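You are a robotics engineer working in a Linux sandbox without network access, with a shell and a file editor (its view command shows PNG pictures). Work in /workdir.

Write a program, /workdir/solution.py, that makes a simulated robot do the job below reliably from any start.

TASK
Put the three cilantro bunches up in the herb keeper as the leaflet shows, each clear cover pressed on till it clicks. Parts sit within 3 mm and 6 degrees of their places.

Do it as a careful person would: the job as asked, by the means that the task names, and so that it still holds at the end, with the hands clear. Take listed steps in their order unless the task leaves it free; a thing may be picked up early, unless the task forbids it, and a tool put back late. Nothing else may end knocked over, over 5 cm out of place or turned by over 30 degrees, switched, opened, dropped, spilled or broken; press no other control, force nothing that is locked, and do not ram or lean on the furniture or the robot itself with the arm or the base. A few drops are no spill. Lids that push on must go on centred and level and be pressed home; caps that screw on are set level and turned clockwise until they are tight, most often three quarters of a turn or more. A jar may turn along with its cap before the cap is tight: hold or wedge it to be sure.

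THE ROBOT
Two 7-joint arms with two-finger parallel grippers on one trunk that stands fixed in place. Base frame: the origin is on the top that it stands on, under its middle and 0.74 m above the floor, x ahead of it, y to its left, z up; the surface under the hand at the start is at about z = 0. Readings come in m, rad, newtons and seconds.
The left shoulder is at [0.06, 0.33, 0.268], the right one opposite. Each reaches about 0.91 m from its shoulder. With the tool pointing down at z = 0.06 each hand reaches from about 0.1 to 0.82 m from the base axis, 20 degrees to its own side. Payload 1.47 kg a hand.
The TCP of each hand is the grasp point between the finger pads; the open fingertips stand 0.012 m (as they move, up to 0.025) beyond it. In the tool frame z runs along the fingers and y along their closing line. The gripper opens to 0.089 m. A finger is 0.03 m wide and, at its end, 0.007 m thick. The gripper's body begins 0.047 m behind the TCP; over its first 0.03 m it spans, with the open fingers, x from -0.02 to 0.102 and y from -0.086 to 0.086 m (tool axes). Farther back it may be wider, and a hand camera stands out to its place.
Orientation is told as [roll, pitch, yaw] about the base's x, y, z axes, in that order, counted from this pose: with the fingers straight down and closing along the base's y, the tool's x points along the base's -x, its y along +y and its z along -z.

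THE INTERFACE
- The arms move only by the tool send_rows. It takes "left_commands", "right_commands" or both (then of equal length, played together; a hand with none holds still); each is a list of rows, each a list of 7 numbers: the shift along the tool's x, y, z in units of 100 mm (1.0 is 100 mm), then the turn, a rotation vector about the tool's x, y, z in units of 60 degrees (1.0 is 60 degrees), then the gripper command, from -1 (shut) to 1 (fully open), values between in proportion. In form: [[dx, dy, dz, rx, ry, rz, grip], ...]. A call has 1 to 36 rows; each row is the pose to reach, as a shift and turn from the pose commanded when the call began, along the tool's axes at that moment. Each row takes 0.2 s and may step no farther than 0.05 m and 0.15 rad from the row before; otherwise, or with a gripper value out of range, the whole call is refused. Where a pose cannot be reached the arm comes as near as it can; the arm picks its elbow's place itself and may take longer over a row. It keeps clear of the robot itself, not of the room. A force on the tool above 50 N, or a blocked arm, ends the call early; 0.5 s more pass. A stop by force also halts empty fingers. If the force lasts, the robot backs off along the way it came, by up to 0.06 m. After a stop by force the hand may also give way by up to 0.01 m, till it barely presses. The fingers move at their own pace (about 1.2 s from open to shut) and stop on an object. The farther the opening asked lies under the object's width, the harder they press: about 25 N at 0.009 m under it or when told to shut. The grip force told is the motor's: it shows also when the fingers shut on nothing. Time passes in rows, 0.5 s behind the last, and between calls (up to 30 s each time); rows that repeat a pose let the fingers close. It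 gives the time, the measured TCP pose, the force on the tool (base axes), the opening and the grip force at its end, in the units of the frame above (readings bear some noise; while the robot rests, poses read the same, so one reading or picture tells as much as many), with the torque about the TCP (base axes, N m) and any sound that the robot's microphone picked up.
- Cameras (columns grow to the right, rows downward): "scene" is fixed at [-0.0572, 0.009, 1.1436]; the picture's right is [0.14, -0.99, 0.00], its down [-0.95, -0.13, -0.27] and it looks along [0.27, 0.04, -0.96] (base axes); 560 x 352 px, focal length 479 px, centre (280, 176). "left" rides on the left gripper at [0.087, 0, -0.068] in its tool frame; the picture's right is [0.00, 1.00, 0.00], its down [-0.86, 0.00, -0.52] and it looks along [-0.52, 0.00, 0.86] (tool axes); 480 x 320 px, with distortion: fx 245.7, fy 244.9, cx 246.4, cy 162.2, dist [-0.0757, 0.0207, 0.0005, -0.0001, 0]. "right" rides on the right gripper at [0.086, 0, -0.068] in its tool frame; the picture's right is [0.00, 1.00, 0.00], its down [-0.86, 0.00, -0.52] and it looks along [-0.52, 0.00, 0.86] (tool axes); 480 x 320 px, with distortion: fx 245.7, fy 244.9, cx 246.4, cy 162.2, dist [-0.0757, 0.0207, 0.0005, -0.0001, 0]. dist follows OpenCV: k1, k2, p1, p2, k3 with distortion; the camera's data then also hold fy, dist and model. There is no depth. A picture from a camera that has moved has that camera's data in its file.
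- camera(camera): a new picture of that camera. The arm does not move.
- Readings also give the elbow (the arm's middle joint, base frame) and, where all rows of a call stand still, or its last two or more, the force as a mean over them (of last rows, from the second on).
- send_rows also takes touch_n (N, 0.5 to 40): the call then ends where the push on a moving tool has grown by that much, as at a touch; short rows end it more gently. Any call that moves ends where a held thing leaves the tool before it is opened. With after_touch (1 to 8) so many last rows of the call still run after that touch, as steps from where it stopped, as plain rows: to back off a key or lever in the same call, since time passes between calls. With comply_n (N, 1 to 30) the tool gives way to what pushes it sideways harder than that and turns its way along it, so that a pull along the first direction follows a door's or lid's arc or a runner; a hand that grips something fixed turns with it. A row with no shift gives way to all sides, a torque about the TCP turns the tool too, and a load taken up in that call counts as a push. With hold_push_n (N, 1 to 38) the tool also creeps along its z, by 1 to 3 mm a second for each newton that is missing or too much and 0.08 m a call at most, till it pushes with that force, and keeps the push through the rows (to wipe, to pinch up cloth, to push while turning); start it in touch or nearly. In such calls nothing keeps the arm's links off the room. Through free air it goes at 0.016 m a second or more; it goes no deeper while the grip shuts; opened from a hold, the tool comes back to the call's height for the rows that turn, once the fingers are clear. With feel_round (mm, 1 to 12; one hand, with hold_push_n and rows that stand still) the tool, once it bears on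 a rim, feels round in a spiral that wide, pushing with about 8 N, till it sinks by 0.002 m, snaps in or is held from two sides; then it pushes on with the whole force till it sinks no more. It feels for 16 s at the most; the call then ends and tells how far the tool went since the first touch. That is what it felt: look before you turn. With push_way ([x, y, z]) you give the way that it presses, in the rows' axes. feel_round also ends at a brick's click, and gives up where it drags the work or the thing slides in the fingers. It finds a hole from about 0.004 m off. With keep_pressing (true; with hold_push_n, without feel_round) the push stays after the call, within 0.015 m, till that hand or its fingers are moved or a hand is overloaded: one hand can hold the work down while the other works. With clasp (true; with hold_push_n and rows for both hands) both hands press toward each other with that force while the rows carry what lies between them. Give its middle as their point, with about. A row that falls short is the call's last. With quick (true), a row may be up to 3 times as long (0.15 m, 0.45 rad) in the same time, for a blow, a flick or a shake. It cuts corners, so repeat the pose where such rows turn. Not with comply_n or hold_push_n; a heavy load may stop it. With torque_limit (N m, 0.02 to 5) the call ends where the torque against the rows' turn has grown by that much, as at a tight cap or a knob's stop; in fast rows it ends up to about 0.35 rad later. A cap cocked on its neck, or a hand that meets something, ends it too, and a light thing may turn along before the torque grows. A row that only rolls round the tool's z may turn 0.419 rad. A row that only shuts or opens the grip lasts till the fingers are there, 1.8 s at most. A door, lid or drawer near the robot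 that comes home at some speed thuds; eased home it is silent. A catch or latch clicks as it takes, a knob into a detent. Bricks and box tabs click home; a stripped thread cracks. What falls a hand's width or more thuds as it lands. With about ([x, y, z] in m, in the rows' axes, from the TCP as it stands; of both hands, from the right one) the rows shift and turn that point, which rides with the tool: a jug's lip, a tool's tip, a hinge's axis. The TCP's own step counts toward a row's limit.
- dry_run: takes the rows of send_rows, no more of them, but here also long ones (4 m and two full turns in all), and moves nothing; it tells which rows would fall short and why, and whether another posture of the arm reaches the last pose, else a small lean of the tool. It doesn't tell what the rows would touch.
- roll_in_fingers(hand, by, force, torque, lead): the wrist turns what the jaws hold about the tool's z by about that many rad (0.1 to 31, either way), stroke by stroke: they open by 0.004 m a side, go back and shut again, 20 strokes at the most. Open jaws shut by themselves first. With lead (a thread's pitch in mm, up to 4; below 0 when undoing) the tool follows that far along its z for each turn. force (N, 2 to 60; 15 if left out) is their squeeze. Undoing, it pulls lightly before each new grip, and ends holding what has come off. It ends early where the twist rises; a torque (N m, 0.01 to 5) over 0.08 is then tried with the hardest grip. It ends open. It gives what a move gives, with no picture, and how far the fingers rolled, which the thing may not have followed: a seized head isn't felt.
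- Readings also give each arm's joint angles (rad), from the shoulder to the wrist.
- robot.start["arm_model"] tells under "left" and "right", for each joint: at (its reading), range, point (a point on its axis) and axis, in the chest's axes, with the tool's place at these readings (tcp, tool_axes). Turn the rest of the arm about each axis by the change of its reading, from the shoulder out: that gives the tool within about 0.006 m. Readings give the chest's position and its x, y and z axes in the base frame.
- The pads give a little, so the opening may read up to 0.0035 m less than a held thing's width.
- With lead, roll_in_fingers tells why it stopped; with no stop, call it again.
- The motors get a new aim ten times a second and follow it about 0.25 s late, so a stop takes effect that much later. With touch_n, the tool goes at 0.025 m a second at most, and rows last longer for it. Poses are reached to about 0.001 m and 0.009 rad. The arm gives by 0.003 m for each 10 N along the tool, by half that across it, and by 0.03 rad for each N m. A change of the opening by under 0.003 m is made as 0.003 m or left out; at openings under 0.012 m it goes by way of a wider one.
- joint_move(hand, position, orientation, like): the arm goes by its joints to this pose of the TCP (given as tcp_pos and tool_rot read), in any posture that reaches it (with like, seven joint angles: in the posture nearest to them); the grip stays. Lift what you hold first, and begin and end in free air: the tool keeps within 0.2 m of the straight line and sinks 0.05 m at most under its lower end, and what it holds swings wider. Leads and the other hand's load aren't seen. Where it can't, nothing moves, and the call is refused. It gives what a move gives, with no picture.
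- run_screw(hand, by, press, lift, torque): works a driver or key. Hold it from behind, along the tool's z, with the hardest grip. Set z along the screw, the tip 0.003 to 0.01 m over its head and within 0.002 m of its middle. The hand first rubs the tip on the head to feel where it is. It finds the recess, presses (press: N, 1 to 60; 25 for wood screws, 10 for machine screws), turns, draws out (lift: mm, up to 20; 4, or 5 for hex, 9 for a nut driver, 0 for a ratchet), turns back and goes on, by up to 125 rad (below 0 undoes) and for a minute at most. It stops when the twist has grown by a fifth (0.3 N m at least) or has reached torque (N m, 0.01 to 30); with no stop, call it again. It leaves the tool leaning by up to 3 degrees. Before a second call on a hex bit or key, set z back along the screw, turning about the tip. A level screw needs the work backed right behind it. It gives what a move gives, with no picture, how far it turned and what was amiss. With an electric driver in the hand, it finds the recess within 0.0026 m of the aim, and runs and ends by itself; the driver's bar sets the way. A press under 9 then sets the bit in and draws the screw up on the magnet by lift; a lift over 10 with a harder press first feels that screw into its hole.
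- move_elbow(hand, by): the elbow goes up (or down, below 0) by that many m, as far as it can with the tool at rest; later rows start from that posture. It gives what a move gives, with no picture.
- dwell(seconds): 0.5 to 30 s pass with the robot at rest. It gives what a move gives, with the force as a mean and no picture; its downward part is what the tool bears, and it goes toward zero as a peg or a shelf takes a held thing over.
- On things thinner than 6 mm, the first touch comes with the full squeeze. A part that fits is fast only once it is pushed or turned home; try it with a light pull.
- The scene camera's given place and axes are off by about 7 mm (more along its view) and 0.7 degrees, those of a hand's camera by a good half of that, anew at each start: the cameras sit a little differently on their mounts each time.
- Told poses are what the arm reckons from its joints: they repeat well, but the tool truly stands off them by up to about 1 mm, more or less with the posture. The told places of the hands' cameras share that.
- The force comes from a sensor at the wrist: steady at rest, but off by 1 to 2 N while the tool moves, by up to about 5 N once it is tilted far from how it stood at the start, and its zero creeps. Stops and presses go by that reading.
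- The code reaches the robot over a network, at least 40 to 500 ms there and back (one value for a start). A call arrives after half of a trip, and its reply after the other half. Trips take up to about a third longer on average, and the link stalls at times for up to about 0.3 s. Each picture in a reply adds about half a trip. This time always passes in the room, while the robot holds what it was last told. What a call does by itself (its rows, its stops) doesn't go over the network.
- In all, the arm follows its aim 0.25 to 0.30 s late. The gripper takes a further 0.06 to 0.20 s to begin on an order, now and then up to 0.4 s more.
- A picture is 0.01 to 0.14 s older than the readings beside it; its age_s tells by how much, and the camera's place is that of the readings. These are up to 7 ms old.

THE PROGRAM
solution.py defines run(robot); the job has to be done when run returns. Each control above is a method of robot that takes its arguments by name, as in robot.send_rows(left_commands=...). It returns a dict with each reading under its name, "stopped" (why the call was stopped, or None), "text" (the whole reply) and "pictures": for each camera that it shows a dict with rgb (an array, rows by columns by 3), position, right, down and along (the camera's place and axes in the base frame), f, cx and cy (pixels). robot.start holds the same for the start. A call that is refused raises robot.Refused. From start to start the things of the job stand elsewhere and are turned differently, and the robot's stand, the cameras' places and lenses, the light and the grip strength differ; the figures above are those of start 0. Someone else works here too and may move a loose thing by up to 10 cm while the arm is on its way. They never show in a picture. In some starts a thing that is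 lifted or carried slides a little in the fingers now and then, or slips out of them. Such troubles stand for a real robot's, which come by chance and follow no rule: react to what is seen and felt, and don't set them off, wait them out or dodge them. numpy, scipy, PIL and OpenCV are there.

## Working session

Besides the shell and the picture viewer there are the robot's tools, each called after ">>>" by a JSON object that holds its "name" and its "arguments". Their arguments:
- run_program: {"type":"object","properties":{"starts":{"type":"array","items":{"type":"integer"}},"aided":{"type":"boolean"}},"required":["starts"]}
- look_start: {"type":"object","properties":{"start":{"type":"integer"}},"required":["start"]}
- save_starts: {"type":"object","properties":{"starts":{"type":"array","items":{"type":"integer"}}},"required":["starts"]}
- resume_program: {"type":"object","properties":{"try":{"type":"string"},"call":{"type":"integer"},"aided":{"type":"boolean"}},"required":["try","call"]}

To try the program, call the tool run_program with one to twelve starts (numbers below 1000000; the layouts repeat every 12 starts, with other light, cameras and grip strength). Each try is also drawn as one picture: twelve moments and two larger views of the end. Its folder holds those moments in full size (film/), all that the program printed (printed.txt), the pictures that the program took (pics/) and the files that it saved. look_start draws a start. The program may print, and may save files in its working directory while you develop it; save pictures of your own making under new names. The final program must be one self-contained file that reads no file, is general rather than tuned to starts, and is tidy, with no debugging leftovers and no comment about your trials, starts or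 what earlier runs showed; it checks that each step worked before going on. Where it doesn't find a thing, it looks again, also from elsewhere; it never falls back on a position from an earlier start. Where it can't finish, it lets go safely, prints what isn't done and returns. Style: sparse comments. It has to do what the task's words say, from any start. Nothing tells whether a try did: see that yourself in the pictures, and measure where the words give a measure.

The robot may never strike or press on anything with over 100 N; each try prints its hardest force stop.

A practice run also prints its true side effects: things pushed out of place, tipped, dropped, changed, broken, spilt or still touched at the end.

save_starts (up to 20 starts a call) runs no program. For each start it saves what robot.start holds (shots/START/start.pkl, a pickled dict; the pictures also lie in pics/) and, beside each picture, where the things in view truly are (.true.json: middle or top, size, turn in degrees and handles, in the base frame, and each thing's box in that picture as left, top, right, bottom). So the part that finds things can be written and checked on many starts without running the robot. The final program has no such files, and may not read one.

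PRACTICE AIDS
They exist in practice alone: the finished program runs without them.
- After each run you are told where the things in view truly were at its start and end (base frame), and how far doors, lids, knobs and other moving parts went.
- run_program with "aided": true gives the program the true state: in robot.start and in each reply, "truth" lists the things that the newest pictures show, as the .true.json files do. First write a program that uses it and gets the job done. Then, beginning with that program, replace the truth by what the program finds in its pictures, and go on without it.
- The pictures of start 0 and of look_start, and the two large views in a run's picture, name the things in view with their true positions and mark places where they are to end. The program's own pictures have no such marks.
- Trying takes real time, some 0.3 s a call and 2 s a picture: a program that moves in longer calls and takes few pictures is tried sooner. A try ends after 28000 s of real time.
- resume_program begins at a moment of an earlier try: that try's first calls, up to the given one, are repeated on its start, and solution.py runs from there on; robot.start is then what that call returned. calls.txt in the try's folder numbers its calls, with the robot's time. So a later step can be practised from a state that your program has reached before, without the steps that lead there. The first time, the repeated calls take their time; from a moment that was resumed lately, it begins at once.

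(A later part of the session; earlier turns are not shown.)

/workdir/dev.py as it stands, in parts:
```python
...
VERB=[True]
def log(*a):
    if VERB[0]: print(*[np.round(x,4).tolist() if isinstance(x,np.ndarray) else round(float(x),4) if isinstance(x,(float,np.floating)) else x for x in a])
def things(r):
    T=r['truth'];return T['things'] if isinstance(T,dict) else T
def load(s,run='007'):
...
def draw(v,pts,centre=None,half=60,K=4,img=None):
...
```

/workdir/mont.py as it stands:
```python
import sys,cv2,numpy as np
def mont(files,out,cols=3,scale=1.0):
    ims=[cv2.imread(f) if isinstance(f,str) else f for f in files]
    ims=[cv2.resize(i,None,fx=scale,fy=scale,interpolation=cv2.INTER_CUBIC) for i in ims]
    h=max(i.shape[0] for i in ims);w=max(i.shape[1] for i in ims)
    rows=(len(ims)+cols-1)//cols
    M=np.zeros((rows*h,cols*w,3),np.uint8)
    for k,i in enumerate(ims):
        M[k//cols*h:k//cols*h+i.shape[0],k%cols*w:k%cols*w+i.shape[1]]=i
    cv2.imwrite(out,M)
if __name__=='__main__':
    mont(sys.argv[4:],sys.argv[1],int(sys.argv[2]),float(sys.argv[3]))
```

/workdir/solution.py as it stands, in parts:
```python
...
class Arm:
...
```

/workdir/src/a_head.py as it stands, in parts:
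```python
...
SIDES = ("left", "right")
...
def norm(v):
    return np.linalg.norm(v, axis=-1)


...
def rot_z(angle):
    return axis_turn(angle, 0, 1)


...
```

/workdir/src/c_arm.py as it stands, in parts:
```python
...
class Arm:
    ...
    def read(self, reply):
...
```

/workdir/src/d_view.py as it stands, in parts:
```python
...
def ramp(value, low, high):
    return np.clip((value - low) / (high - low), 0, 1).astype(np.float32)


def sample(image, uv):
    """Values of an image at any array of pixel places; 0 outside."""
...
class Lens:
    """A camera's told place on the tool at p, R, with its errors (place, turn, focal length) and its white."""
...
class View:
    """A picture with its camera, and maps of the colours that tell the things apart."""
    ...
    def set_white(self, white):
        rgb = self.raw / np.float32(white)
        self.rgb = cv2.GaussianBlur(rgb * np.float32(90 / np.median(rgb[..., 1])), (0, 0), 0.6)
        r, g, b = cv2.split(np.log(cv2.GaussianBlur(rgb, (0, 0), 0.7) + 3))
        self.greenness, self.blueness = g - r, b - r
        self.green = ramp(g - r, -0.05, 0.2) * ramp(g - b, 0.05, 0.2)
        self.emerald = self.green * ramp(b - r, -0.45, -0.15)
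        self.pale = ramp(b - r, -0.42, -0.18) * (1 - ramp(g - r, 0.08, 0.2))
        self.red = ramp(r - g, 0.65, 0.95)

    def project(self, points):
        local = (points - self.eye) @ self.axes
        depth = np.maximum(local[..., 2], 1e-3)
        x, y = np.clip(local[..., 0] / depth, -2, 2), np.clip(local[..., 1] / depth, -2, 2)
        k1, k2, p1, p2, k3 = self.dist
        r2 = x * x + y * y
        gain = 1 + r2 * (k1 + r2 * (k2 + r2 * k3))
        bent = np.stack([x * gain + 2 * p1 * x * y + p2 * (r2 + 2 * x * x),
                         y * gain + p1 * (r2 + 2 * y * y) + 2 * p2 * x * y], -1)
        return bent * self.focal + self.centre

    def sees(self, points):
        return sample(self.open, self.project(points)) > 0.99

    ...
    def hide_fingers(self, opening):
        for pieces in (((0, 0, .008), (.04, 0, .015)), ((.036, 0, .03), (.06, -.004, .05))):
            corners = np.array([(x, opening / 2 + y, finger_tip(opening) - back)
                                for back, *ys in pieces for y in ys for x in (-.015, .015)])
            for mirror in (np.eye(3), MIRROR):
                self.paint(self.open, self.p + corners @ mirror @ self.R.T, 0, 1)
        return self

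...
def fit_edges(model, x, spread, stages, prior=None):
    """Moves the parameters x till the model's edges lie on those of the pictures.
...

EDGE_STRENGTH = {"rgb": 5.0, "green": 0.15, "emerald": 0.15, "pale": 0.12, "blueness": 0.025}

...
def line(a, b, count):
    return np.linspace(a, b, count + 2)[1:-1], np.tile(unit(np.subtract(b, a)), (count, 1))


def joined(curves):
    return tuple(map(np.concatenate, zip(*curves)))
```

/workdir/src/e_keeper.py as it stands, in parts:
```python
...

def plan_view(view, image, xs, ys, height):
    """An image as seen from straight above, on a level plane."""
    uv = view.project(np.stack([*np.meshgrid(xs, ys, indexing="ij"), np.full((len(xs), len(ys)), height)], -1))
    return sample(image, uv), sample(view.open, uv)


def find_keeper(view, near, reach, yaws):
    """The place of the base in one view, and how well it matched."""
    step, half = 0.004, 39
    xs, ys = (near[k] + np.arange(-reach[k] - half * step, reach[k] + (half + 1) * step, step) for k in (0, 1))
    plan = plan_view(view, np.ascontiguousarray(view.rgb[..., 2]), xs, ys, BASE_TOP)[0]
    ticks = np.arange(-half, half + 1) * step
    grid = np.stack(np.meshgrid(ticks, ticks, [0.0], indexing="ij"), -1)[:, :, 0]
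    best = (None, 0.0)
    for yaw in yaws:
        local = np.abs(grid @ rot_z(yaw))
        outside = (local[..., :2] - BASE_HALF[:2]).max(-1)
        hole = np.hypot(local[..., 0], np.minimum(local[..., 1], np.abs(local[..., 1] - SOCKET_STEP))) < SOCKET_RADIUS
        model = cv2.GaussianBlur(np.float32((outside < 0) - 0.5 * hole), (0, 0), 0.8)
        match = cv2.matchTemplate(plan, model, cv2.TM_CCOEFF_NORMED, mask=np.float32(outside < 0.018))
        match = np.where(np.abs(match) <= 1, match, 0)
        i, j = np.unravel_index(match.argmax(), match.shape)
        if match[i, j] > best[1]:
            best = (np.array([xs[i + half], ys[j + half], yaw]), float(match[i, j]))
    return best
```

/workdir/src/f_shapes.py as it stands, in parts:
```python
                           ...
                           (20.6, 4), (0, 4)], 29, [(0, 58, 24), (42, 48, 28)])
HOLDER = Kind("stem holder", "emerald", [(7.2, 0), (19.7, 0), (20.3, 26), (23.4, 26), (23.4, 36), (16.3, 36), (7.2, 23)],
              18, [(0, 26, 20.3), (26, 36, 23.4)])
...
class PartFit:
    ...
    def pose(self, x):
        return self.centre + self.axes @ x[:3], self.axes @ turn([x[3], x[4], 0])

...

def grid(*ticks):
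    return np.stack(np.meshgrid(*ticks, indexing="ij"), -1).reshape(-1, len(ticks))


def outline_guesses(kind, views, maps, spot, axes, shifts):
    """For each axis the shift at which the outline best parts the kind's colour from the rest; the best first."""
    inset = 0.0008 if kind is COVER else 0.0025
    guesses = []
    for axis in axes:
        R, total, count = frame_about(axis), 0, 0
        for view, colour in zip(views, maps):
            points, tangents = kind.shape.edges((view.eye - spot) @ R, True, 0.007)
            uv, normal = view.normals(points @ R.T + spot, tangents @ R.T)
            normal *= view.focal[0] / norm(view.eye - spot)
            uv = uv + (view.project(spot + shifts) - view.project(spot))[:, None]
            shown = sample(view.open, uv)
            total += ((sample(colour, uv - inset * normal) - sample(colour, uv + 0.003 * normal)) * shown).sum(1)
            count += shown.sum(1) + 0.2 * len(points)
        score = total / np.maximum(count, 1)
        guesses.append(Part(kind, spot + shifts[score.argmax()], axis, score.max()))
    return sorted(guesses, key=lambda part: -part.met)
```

View /workdir/v/b.png

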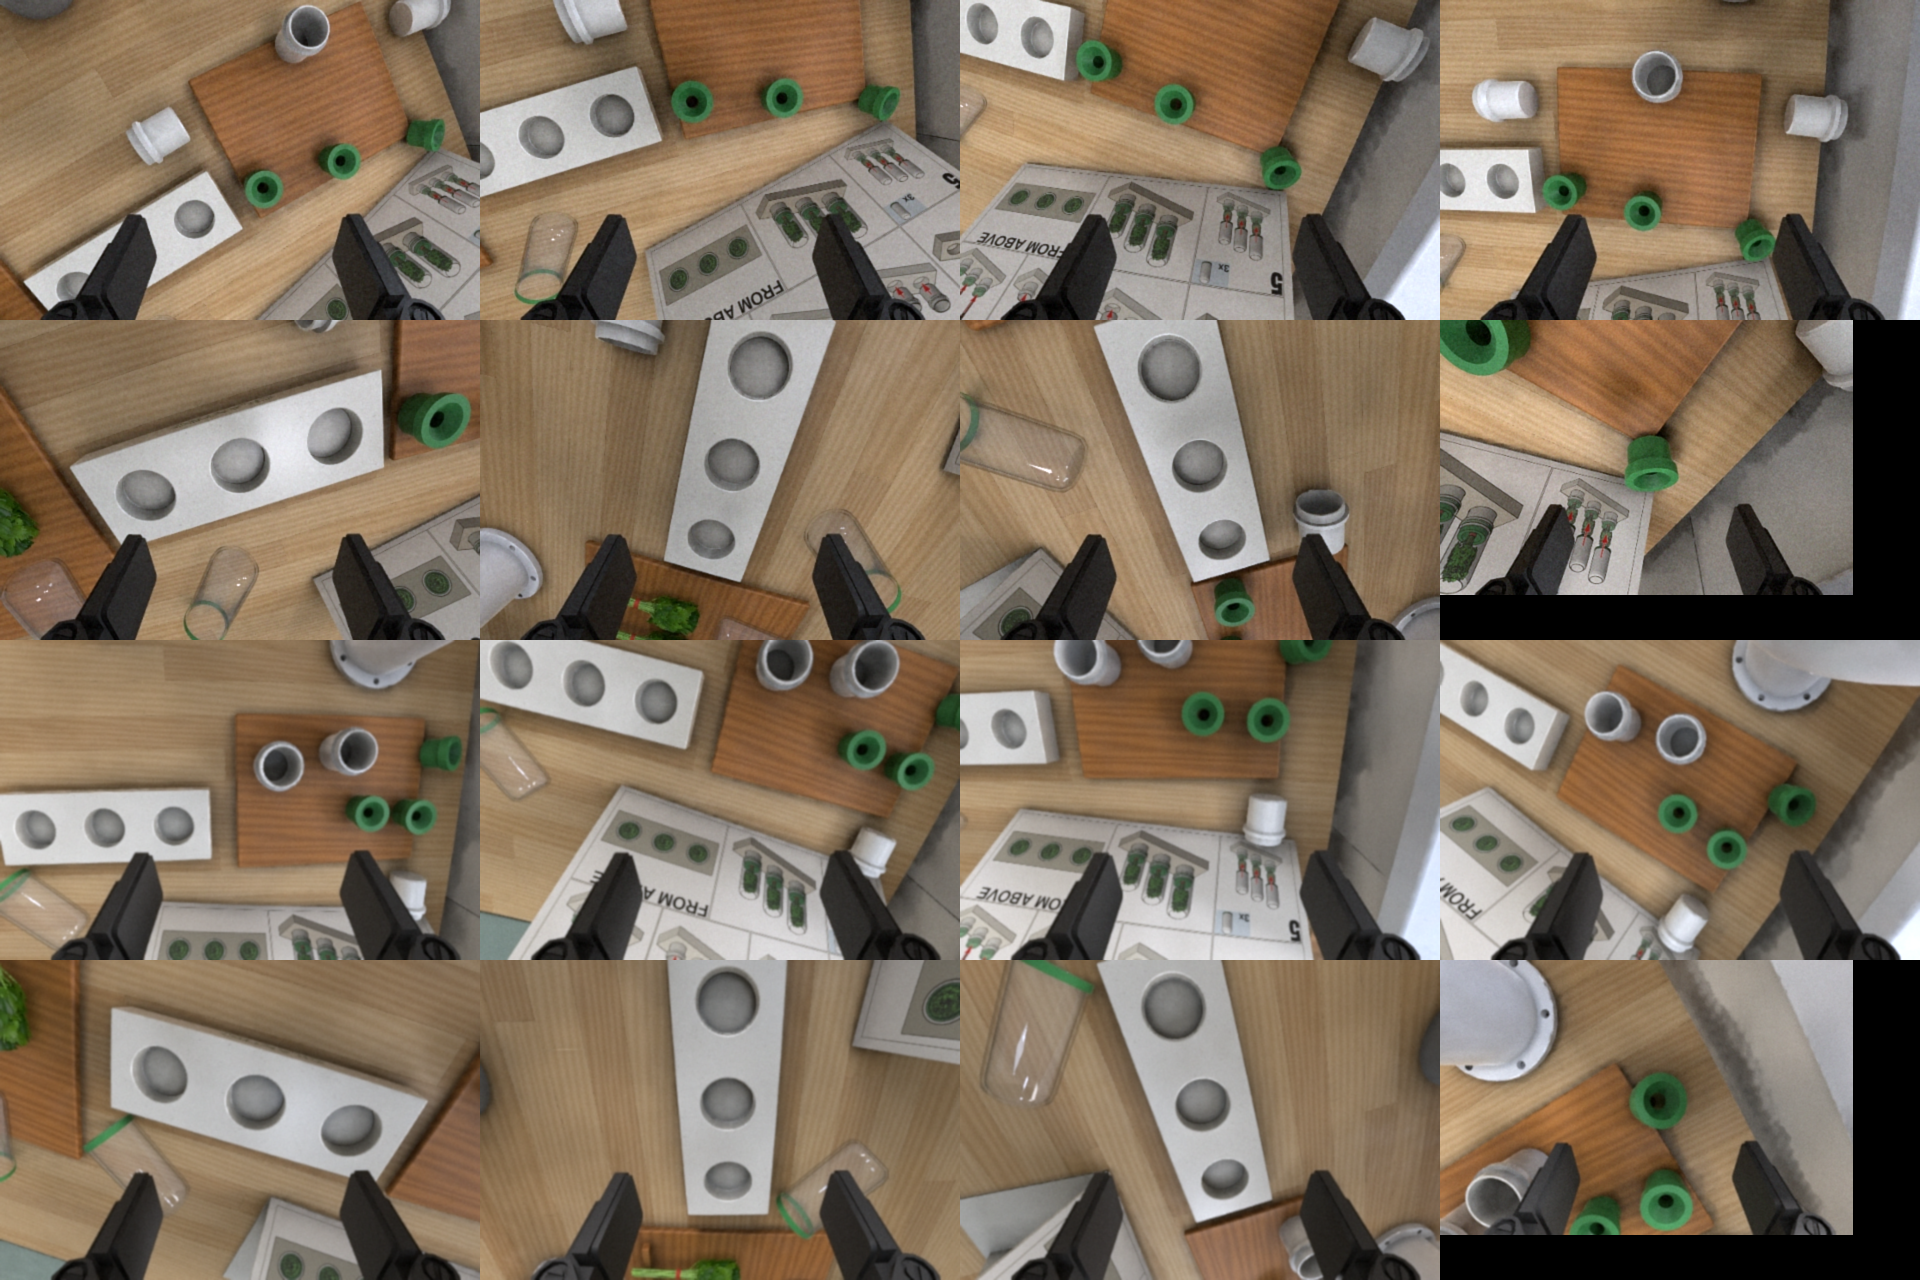

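```bash
cd /workdir && cat > t.py <<'EOF'
exec(open('dev.py').read())
VERB[0]=False
ims=[]
for s in (8,2,0,5):
    S,K,L=load(s);b=K.centre
    for c,sg in (('left',1),('right',-1)):
        V=[x['view'] for x in S if x['cam']==c and x['tag']!='cal']
        ys=np.arange(.42,.7,.002);zs=np.arange(-.04,.3,.002);xs=np.arange(-.2,.3,.02)
        P=grid(zs,sg*ys,xs)[:,::-1].reshape(len(zs),len(ys),len(xs),3)+b
        tot=0;cnt=0
        for v in V:
            g=np.log(v.rgb+5);g=np.sqrt((cv2.Sobel(g,-1,1,0)**2+cv2.Sobel(g,-1,0,1)**2).sum(-1))/8
            uv=v.project(P);o=sample(v.open,uv)*((P-v.eye)@v.axes[:,2]>.03);m=(np.minimum(sample(g,uv),.1)*o).sum(-1)/np.maximum(o.sum(-1),1);w=np.minimum(o.sum(-1)/8,1)
            tot=tot+m*w;cnt=cnt+w
        sc=tot/(cnt+.5);pk=np.argwhere((sc==ndimage.maximum_filter(sc,15))&(sc>.035))
        print(s,c,[(round(ys[j],3).item(),round(zs[i],3).item(),round(sc[i,j].item(),3)) for i,j in sorted(pk,key=lambda p:-sc[tuple(p)])[:5]])
        ims.append(np.uint8(np.clip(sc[::-1]*3000,0,255))[...,None].repeat(3,2))
mont(ims,'v/b.png',4,2.4)
EOF
python3 t.py
```

```text
8 left [(0.514, 0.006, 0.08), (0.432, 0.006, 0.075), (0.426, 0.198, 0.07), (0.432, 0.038, 0.07), (0.44, 0.168, 0.069)]
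8 right [(0.522, -0.002, 0.088), (0.446, 0.158, 0.08), (0.438, 0.174, 0.08), (0.438, 0.176, 0.08), (0.434, 0.18, 0.08)]
2 left [(0.522, -0.006, 0.087), (0.446, 0.154, 0.078), (0.43, 0.186, 0.077), (0.454, 0.136, 0.074), (0.538, 0.11, 0.072)]
2 right [(0.524, -0.006, 0.088), (0.42, 0.21, 0.077), (0.422, 0.09, 0.067), (0.444, 0.004, 0.066), (0.45, -0.036, 0.066)]
0 left [(0.522, -0.002, 0.09), (0.446, 0.154, 0.082), (0.436, 0.18, 0.08), (0.428, 0.196, 0.077), (0.58, 0.096, 0.075)]
0 right [(0.528, -0.01, 0.092), (0.426, 0.194, 0.08), (0.424, 0.0, 0.066), (0.424, -0.04, 0.066), (0.424, 0.086, 0.062)]
5 left [(0.518, 0.0, 0.085), (0.458, 0.128, 0.08), (0.448, 0.146, 0.08), (0.44, 0.166, 0.079), (0.432, 0.182, 0.079)]
5 right [(0.524, 0.0, 0.087), (0.428, 0.196, 0.079), (0.448, 0.158, 0.077), (0.424, 0.008, 0.067), (0.434, 0.088, 0.066)]
```

```bash
cd /workdir && python3 - <<'EOF'
exec(open('dev.py').read())
ims=[]
for s in (0,2,5,8):
    st=pickle.load(open(f'shots/{s}/start.pkl','rb'))
    ims+=[st['pictures'][c]['rgb'][...,::-1] for c in ('scene','left','right')]
mont(ims,'v/a.png',3,1)
EOF
```

```text
(no output)
```

View /workdir/v/b.png

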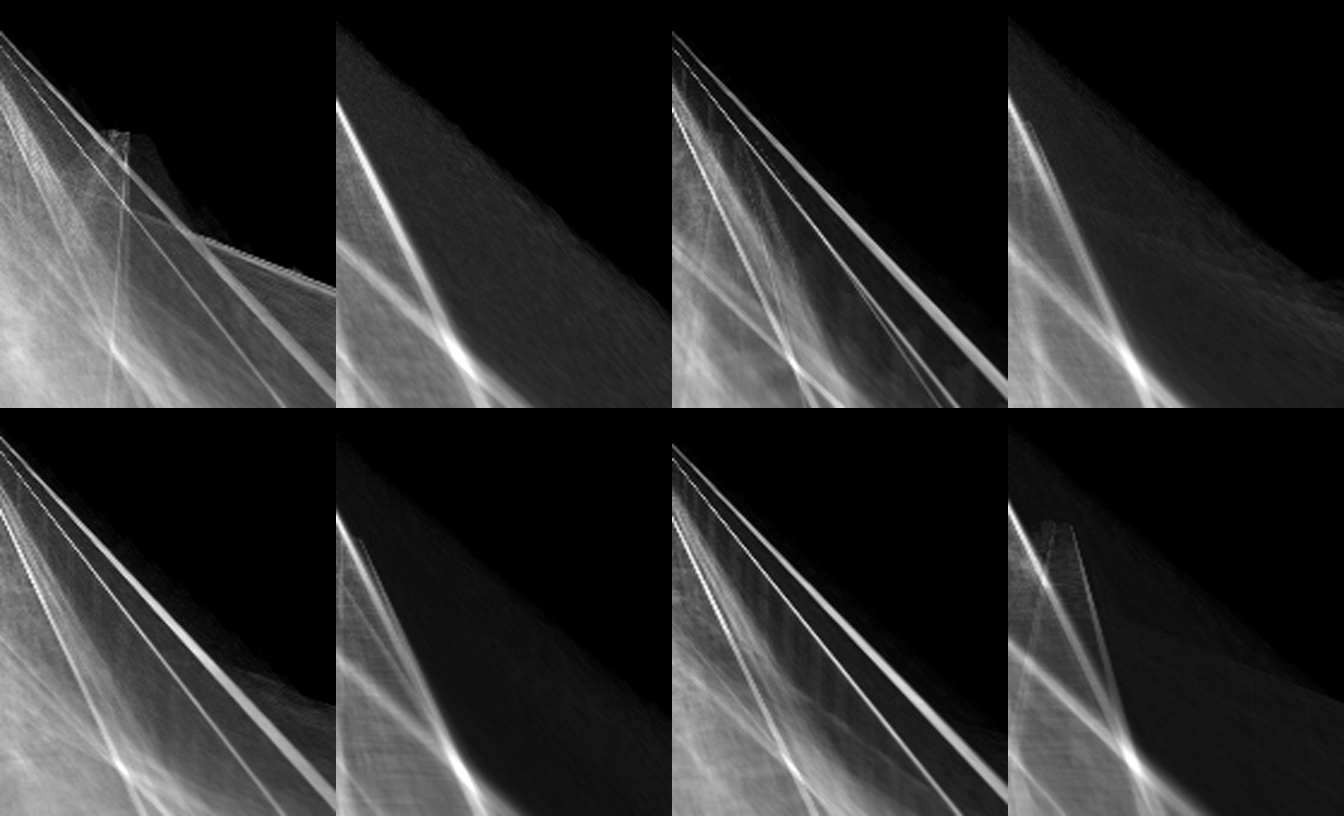

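View /workdir/v/a.png

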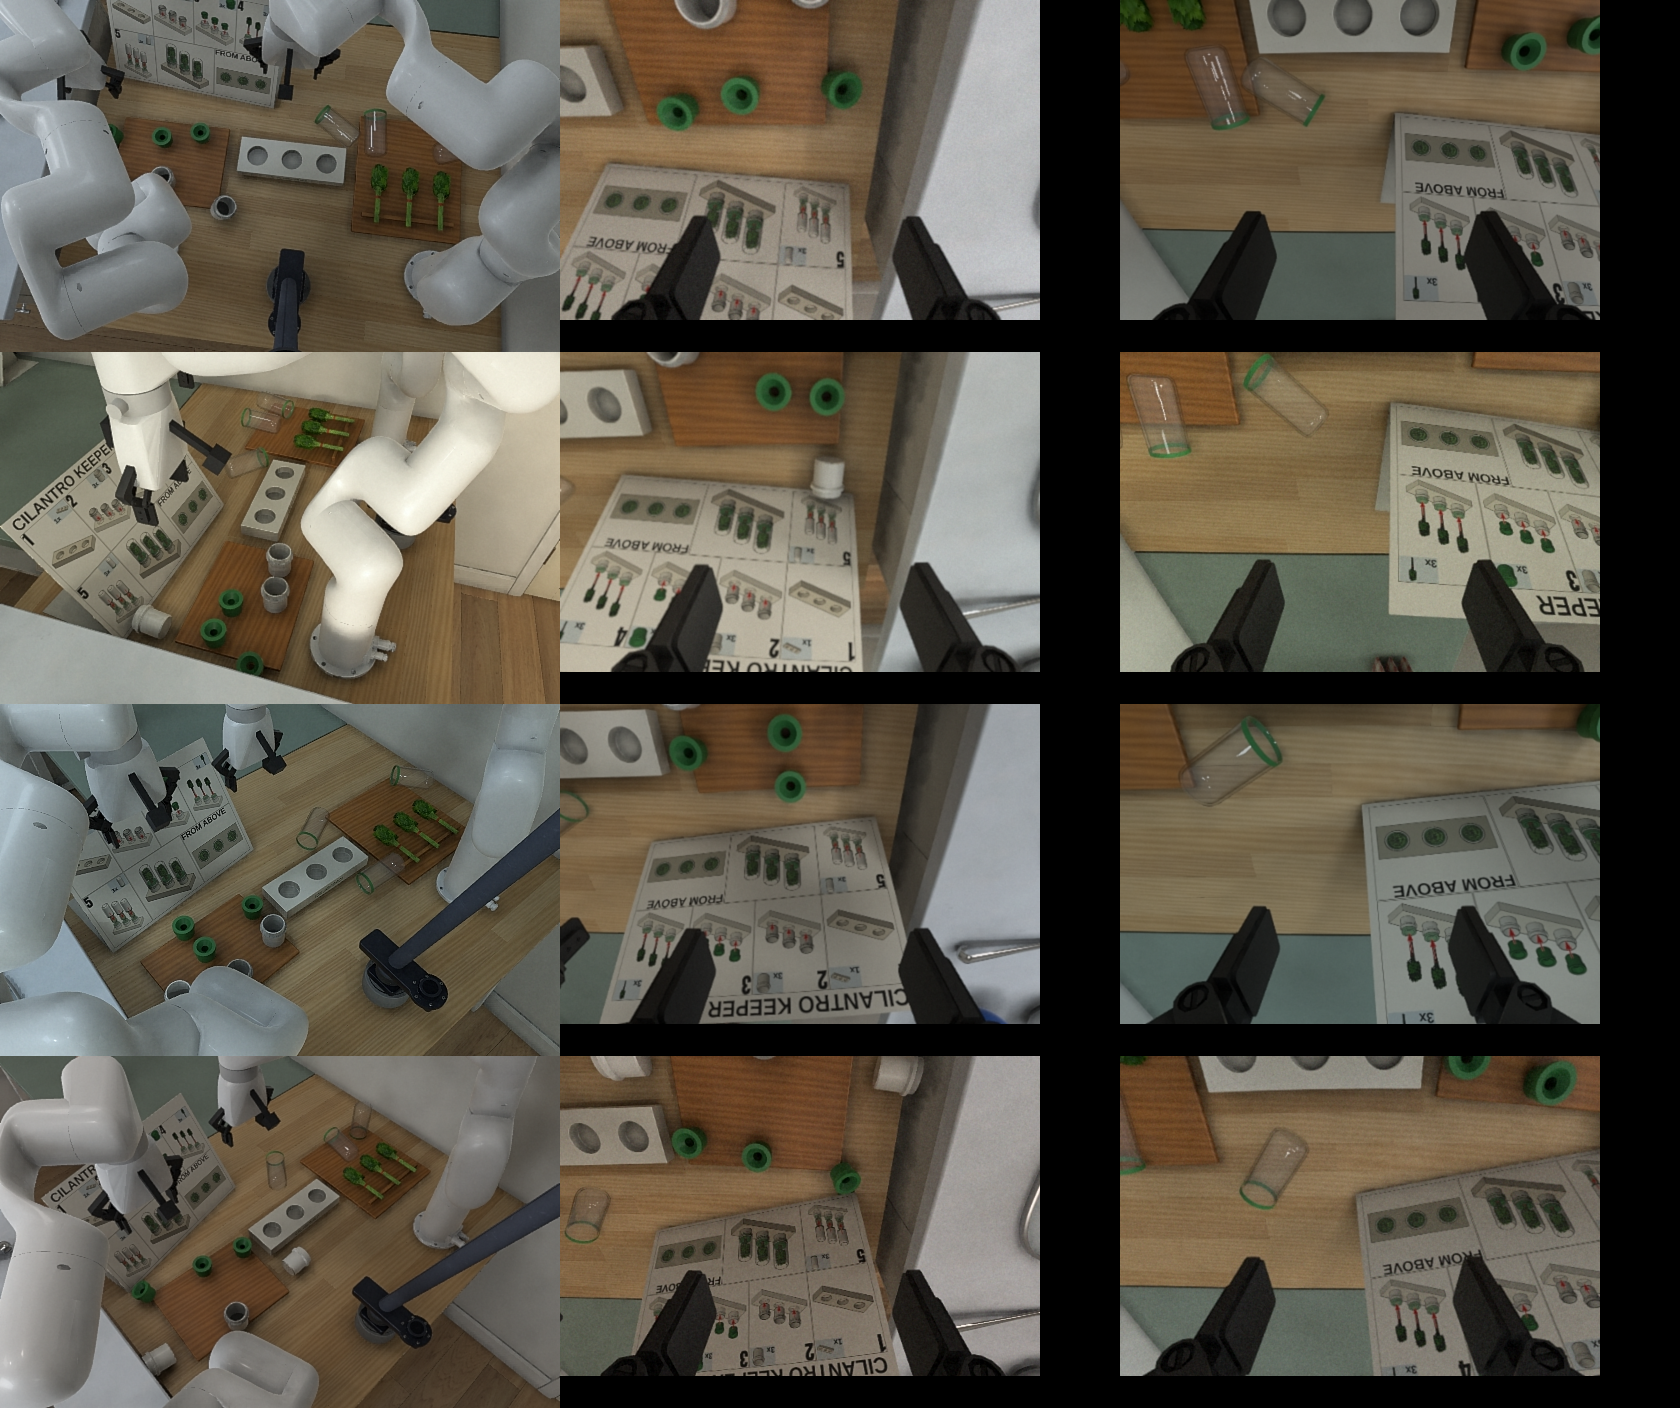

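```bash
cd /workdir
python3 - <<'EOF'
s=open('src/d_view.py').read()
a=s.index('        self.greenness, self.blueness');b=s.index('    def project(')
s=s[:a]+'''        self.greenness, self.blueness = g - r, b - r
        self.green = ramp(g - r, -0.1, 0.2) * ramp(g - b, 0.05, 0.2)
        self.emerald = self.green * ramp(b - r, -0.45, -0.15)
        self.pale = ramp(b - r, -0.42, -0.18) * (1 - ramp(g - r, 0.08, 0.2))
        disc = cv2.getStructuringElement(cv2.MORPH_ELLIPSE, (19, 19))
        leafy = cv2.dilate(self.green * ramp(g - b, 0.75, 0.95), np.ones((5, 5)))
        self.ring = ramp(cv2.morphologyEx(g - r, cv2.MORPH_TOPHAT, disc), 0.07, 0.4) * ramp(g - b, 0, 0.1) * (1 - leafy)
        self.band = ramp(r - g, 0.3, 0.7) * cv2.morphologyEx(self.green, cv2.MORPH_CLOSE, disc)

'''+s[b:]
s=s.replace('EDGE_STRENGTH = {"rgb": 5.0, "green": 0.15, "emerald": 0.15, "pale": 0.12, "blueness": 0.025}','EDGE_STRENGTH = {"rgb": 5.0, "green": 0.15, "emerald": 0.15, "pale": 0.12, "ring": 0.1, "greenness": 0.045}')
s+='''def grid(*ticks):
    return np.stack(np.meshgrid(*ticks, indexing="ij"), -1).reshape(-1, len(ticks))


def plan_view(view, image, xs, ys, height):
    """An image as seen from straight above on a level plane, and where the view shows that plane."""
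    uv = view.project(grid(xs, ys, [height]).astype(np.float32).reshape(len(xs), len(ys), 3))
    return sample(image, uv), sample(view.open, uv)


def probe(views, low, high, step, patterns):
    """How well each pattern fits the pictures at each place of a level grid.

    A pattern lists (colour map, points, weight). Returns the places and the scores, a row for each pattern."""
    pad = int(max(np.abs(points[:, :2]).max() for pattern in patterns for _, points, _ in pattern) / step) + 1
    xs, ys = (np.arange(low[k] - pad * step, high[k] + (pad + 0.5) * step, step) for k in (0, 1))
    layers, scores = {}, np.zeros((len(patterns), len(xs) - 2 * pad, len(ys) - 2 * pad), np.float32)
    for score, pattern in zip(scores, patterns):
        for channel, points, weight in pattern:
            for i, j, k in np.round(points / step).astype(int):
                if (channel, k) not in layers:
                    plans = np.array([plan_view(v, getattr(v, channel), xs, ys, k * step) for v in views])
                    layers[channel, k] = plans.prod(1).sum(0) / (plans[:, 1].sum(0) + 0.4)
                score += layers[channel, k][pad + i:, pad + j:][:score.shape[0], :score.shape[1]] * weight / len(points)
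    return grid(xs[pad:-pad], ys[pad:-pad], [0.0]), scores.reshape(len(patterns), -1)


'''
s=s.replace("        local = (points - self.eye) @ self.axes\n","        local = (points - self.eye.astype(points.dtype)) @ self.axes.astype(points.dtype)\n")
open('src/d_view.py','w').write(s)
s=open('src/e_keeper.py').read()
a=s.index('def plan_view');b=s.index('def find_keeper')
s=s[:a]+s[b:]
s=s.replace('''    grid = np.stack(np.meshgrid(ticks, ticks, [0.0], indexing="ij"), -1)[:, :, 0]
''','''    cells = grid(ticks, ticks, [0.0]).reshape(len(ticks), len(ticks), 3)
''').replace("np.abs(grid @ rot_z(yaw))","np.abs(cells @ rot_z(yaw))")
s+='''# ---------------------------------------------------------------- the room

EASEL = np.array([0.0965, 0.21, 0.265])  # half depth, half width, height
COUNTER_TOP = 0.16
BOARD_TOP = 0.01


class Easel:
    """The leaflet's stand, a ridge roof whose printed side faces the robot."""

    def __init__(self, views, near=None):
        self.views = views
        corners = np.array([(-1, -1, 0), (-1, 1, 0), (0, 1, 1), (0, -1, 1), (-1, -1, 0)]) * EASEL
        self.border = joined([line(a, b, 24) for a, b in zip(corners, corners[1:])])
        self.pose, self.met = fit_edges(self, self.search() if near is None else near, np.array([.02, .02, .1]),
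                                        [("rgb", reach) for reach in (10, 8, 6, 4, 3)])

    def search(self):
        def face(across, up):
            return np.array([((u - 1) * EASEL[0], a * EASEL[1], max(u, 0) * EASEL[2]) for a in across for u in up])

        foot, flank = np.linspace(-0.9, 0.9, 9), (0.1, 0.3, 0.5)
        inside = np.vstack([face(foot, [0.1]), face((-0.93, 0.93), flank)])
        outside = np.vstack([face(foot, [-0.2]), face((-1.1, 1.1), flank)])
        yaws = np.radians(np.arange(-36, 37, 4))
        places, scores = probe(self.views, (0.35, -0.5), (0.85, 0.6), 0.01,
                               [[("pale", inside @ R.T, 1), ("pale", outside @ R.T, -1)] for R in rot_z(yaws)])
        k, i = np.unravel_index(scores.argmax(), scores.shape)
        return np.r_[places[i, :2], yaws[k]]

    def edges(self, x, channel):
        return [(view, *self.border) for view in self.views]

    def place(self, x, view, local):
        return local @ rot_z(x[2]).T + [x[0], x[1], 0]

    def distance(self, points):
        local = np.abs((points - [*self.pose[:2], 0]) @ rot_z(self.pose[2]))
        slope = (local[..., 0] * EASEL[2] + (local[..., 2] - EASEL[2]) * EASEL[0]) / norm(EASEL[::2])
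        roof, end = np.maximum(slope, local[..., 2] - EASEL[2]), local[..., 1] - EASEL[1]
        return np.hypot(np.maximum(roof, 0), np.maximum(end, 0)) + np.minimum(np.maximum(roof, end), 0) - 0.004


def table_edge(views, outward):
    """The y at which the table's wood ends on one side."""
    xs, ys = np.arange(0.05, 0.7, 0.02), outward * np.arange(0.38, 0.75, 0.003)
    rise = 0
    for view in views:
        pale, shown = plan_view(view, view.pale, xs, ys, 0)
        rise += ((pale[:, 4:] - pale[:, :-4]) * shown[:, 4:] * shown[:, :-4]).sum(0)
    return ys[rise.argmax() + 2]


class Top:
    """The table's top with the boards on it; where no picture shows bare table, a board is assumed."""

    STEP = 0.004

    def __init__(self, views):
        xs, ys = np.arange(0, 0.8, self.STEP), np.arange(-0.7, 0.7, self.STEP)
        bare = dark = np.zeros((len(xs), len(ys)), bool)
        for view in views:
            greenness, shown = plan_view(view, cv2.blur(view.greenness, (3, 3)), xs, ys, BOARD_TOP / 2)
            bare = bare | (shown > 0.99) & (greenness > -0.36) & (greenness < -0.12)
            dark = dark | (shown > 0.99) & (greenness < -0.42)
        self.bare = np.float32(bare & ~ndimage.binary_dilation(ndimage.binary_opening(dark)))

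    def height(self, points):
        return BOARD_TOP * (1 - sample(self.bare, (points[..., 1::-1] + [0.7, 0]) / self.STEP))

    def distance(self, points):
        return points[..., 2] - self.height(points)


'''
open('src/e_keeper.py','w').write(s)
s=open('src/f_shapes.py').read()
s=s.replace('''def grid(*ticks):
    return np.stack(np.meshgrid(*ticks, indexing="ij"), -1).reshape(-1, len(ticks))


''','')
s=s.replace("(16.3, 36), (7.2, 23)]","(16.3, 36), (7.2, 26)]")
open('src/f_shapes.py','w').write(s)
EOF
cat > t.py <<'EOF'
exec(open('dev.py').read())
VERB[0]=False
def tr(T):
    l=[t for t in T if 'leaflet' in t['name']][0];b=[t for t in T if 'base' in t['name']][0]['centre']
    return np.r_[l['centre'][:2],np.radians((l['yaw']+180)%180-90)],b
for s in range(12):
    st=pickle.load(open(f'shots/{s}/start.pkl','rb'));T=json.load(open(glob.glob(f'shots/{s}/**/*scene.true.json',recursive=True)[0]));T=T['things'] if isinstance(T,dict) else T
    V=[View(st['pictures'][c],Arm(type('R',(),{'start':st}),c).lens).hide_fingers(.0888) for c in SIDES]+[View(st['pictures']['scene'],Lens(st['pictures']['scene']))]
    t0=time.time();E=Easel(V);l,b=tr(T)
    print(s,np.round((E.pose-l)*1000),round(E.met,2),round(table_edge(V,1)-b[1],3),round(table_edge(V,-1)-b[1],3),round(time.time()-t0,1))
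ims=[]
for s in (0,1,2,5,7,8):
    S,K,L=load(s);V=[x['view'] for x in S if x['tag'] in('cal','survey')];l,b=tr(things(S[-1]['r']))
    E=Easel(V);print(s,np.round((E.pose-l)*1000),round(E.met,2),round(table_edge(V,1)-b[1],3),round(table_edge(V,-1)-b[1],3))
    ims.append(np.uint8(Top(V).bare[::-1,::-1]*255)[...,None].repeat(3,2))
mont(ims,'v/a.png',3,1.3)
EOF
python3 t.py
```

```text
0 [  5.  -1. -26.] 0.33 0.525 -0.511 0.1
1 [ 4. -4. -6.] 0.43 0.514 -0.525 0.1
2 [ 21.  -3. -59.] 0.33 0.458 -0.518 0.1
3 [10. -1. 10.] 0.36 0.52 -0.528 0.1
4 [ 3.  2. -8.] 0.29 0.526 -0.495 0.0
5 [ 12.  -1. -10.] 0.39 0.52 -0.507 0.0
6 [7. 1. 8.] 0.43 0.529 -0.513 0.0
7 [-1. -4. -0.] 0.35 0.514 -0.501 0.0
8 [9. 4. 3.] 0.35 0.526 -0.519 0.0
9 [ 4. -2. -2.] 0.23 0.529 -0.426 0.0
10 [  1.  -1. -38.] 0.41 0.529 -0.513 0.0
11 [  8.   1. -23.] 0.35 0.526 -0.525 0.0Traceback (most recent call last):
  File "/workdir/t.py", line 13, in <module>
    S,K,L=load(s);V=[x['view'] for x in S if x['tag'] in('cal','survey')];l,b=tr(things(S[-1]['r']))
                                                                              ~~^^^^^^^^^^^^^^^^^^^^
  File "/workdir/t.py", line 4, in tr
    l=[t for t in T if 'leaflet' in t['name']][0];b=[t for t in T if 'base' in t['name']][0]['centre']
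                                                    ~~~~~~~~~~~~~~~~~~~~~~~~~~~~~~~~~~~~~^^^
IndexError: list index out of range
```

```bash
cd /workdir && python3 - <<'EOF'
s=open('src/e_keeper.py').read()
a=s.index('    rise = 0\n');b=s.index('class Top')
s=s[:a]+'''    plans = np.array([plan_view(view, view.pale, xs, ys, 0) for view in views])
    wood, shown = ((1 - plans[:, 0]) * plans[:, 1]).max(0), plans[:, 1].max(0)
    return ys[((wood[:, :-4] - wood[:, 4:]) * shown[:, :-4] * shown[:, 4:]).sum(0).argmax() + 2]


'''+s[b:]
open('src/e_keeper.py','w').write(s)
EOF
sed -i "s/l,b=tr(things(S\[-1\]\['r'\]))/l,b=tr([t for x in S for t in things(x['r'])])/" t.py && cat >> t.py <<'EOF'
V=[x['view'] for x in S if x['tag'] in('cal','survey')]
mont([draw(v,E.place(E.pose,v,E.border[0]),K=1.3) for v in V if v.sees(E.place(E.pose,v,E.border[0])).sum()>14][:6],'v/b.png',3)
EOF
python3 t.py
```

```text
0 [  5.  -1. -26.] 0.33 0.525 -0.466 0.0
1 [ 4. -4. -6.] 0.43 0.544 -0.525 0.0
2 [ 21.  -3. -59.] 0.33 0.458 -0.518 0.0
3 [10. -1. 10.] 0.36 0.52 -0.528 0.0
4 [ 3.  2. -8.] 0.29 0.547 -0.492 0.0
5 [ 12.  -1. -10.] 0.39 0.52 -0.507 0.0
6 [7. 1. 8.] 0.43 0.529 -0.513 0.0
7 [-1. -4. -0.] 0.35 0.514 -0.501 0.0
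8 [9. 4. 3.] 0.35 0.526 -0.519 0.0
9 [ 4. -2. -2.] 0.23 0.529 -0.426 0.0
10 [  1.  -1. -38.] 0.41 0.529 -0.513 0.0
11 [  8.   1. -23.] 0.35 0.526 -0.525 0.0
0 [5. 0. 6.] 0.57 0.519 -0.517
1 [ 4. -1. -6.] 0.59 0.52 -0.516
2 [ 4. -1. -2.] 0.56 0.521 -0.515
5 [ 3. -1. -5.] 0.67 0.517 -0.522
7 [ 1. -8. -2.] 0.47 0.52 -0.519
8 [ 5.  1. -2.] 0.59 0.517 -0.519
```

```bash
cd /workdir && python3 - <<'EOF'
s=open('src/e_keeper.py').read()
a=s.index('    plans = np.array([plan_view(view, view.pale');b=s.index('class Top')
s=s[:a]+'''    rise = 0
    for view in views:
        pale, shown = plan_view(view, view.pale, xs, ys, 0)
        rise += ((pale[:, 4:] - pale[:, :-4]) * shown[:, 4:] * shown[:, :-4]).sum(0)
    return ys[rise.argmax() + 2]


'''+s[b:]
open('src/e_keeper.py','w').write(s)
import cv2,numpy as np
a=cv2.imread('v/a.png');b=cv2.imread('v/b.png');b=cv2.resize(b,None,fx=a.shape[1]/b.shape[1],fy=a.shape[1]/b.shape[1],interpolation=cv2.INTER_AREA)
cv2.imwrite('v/a.png',np.vstack([a,b]))
EOF
```

```text
(no output)
```

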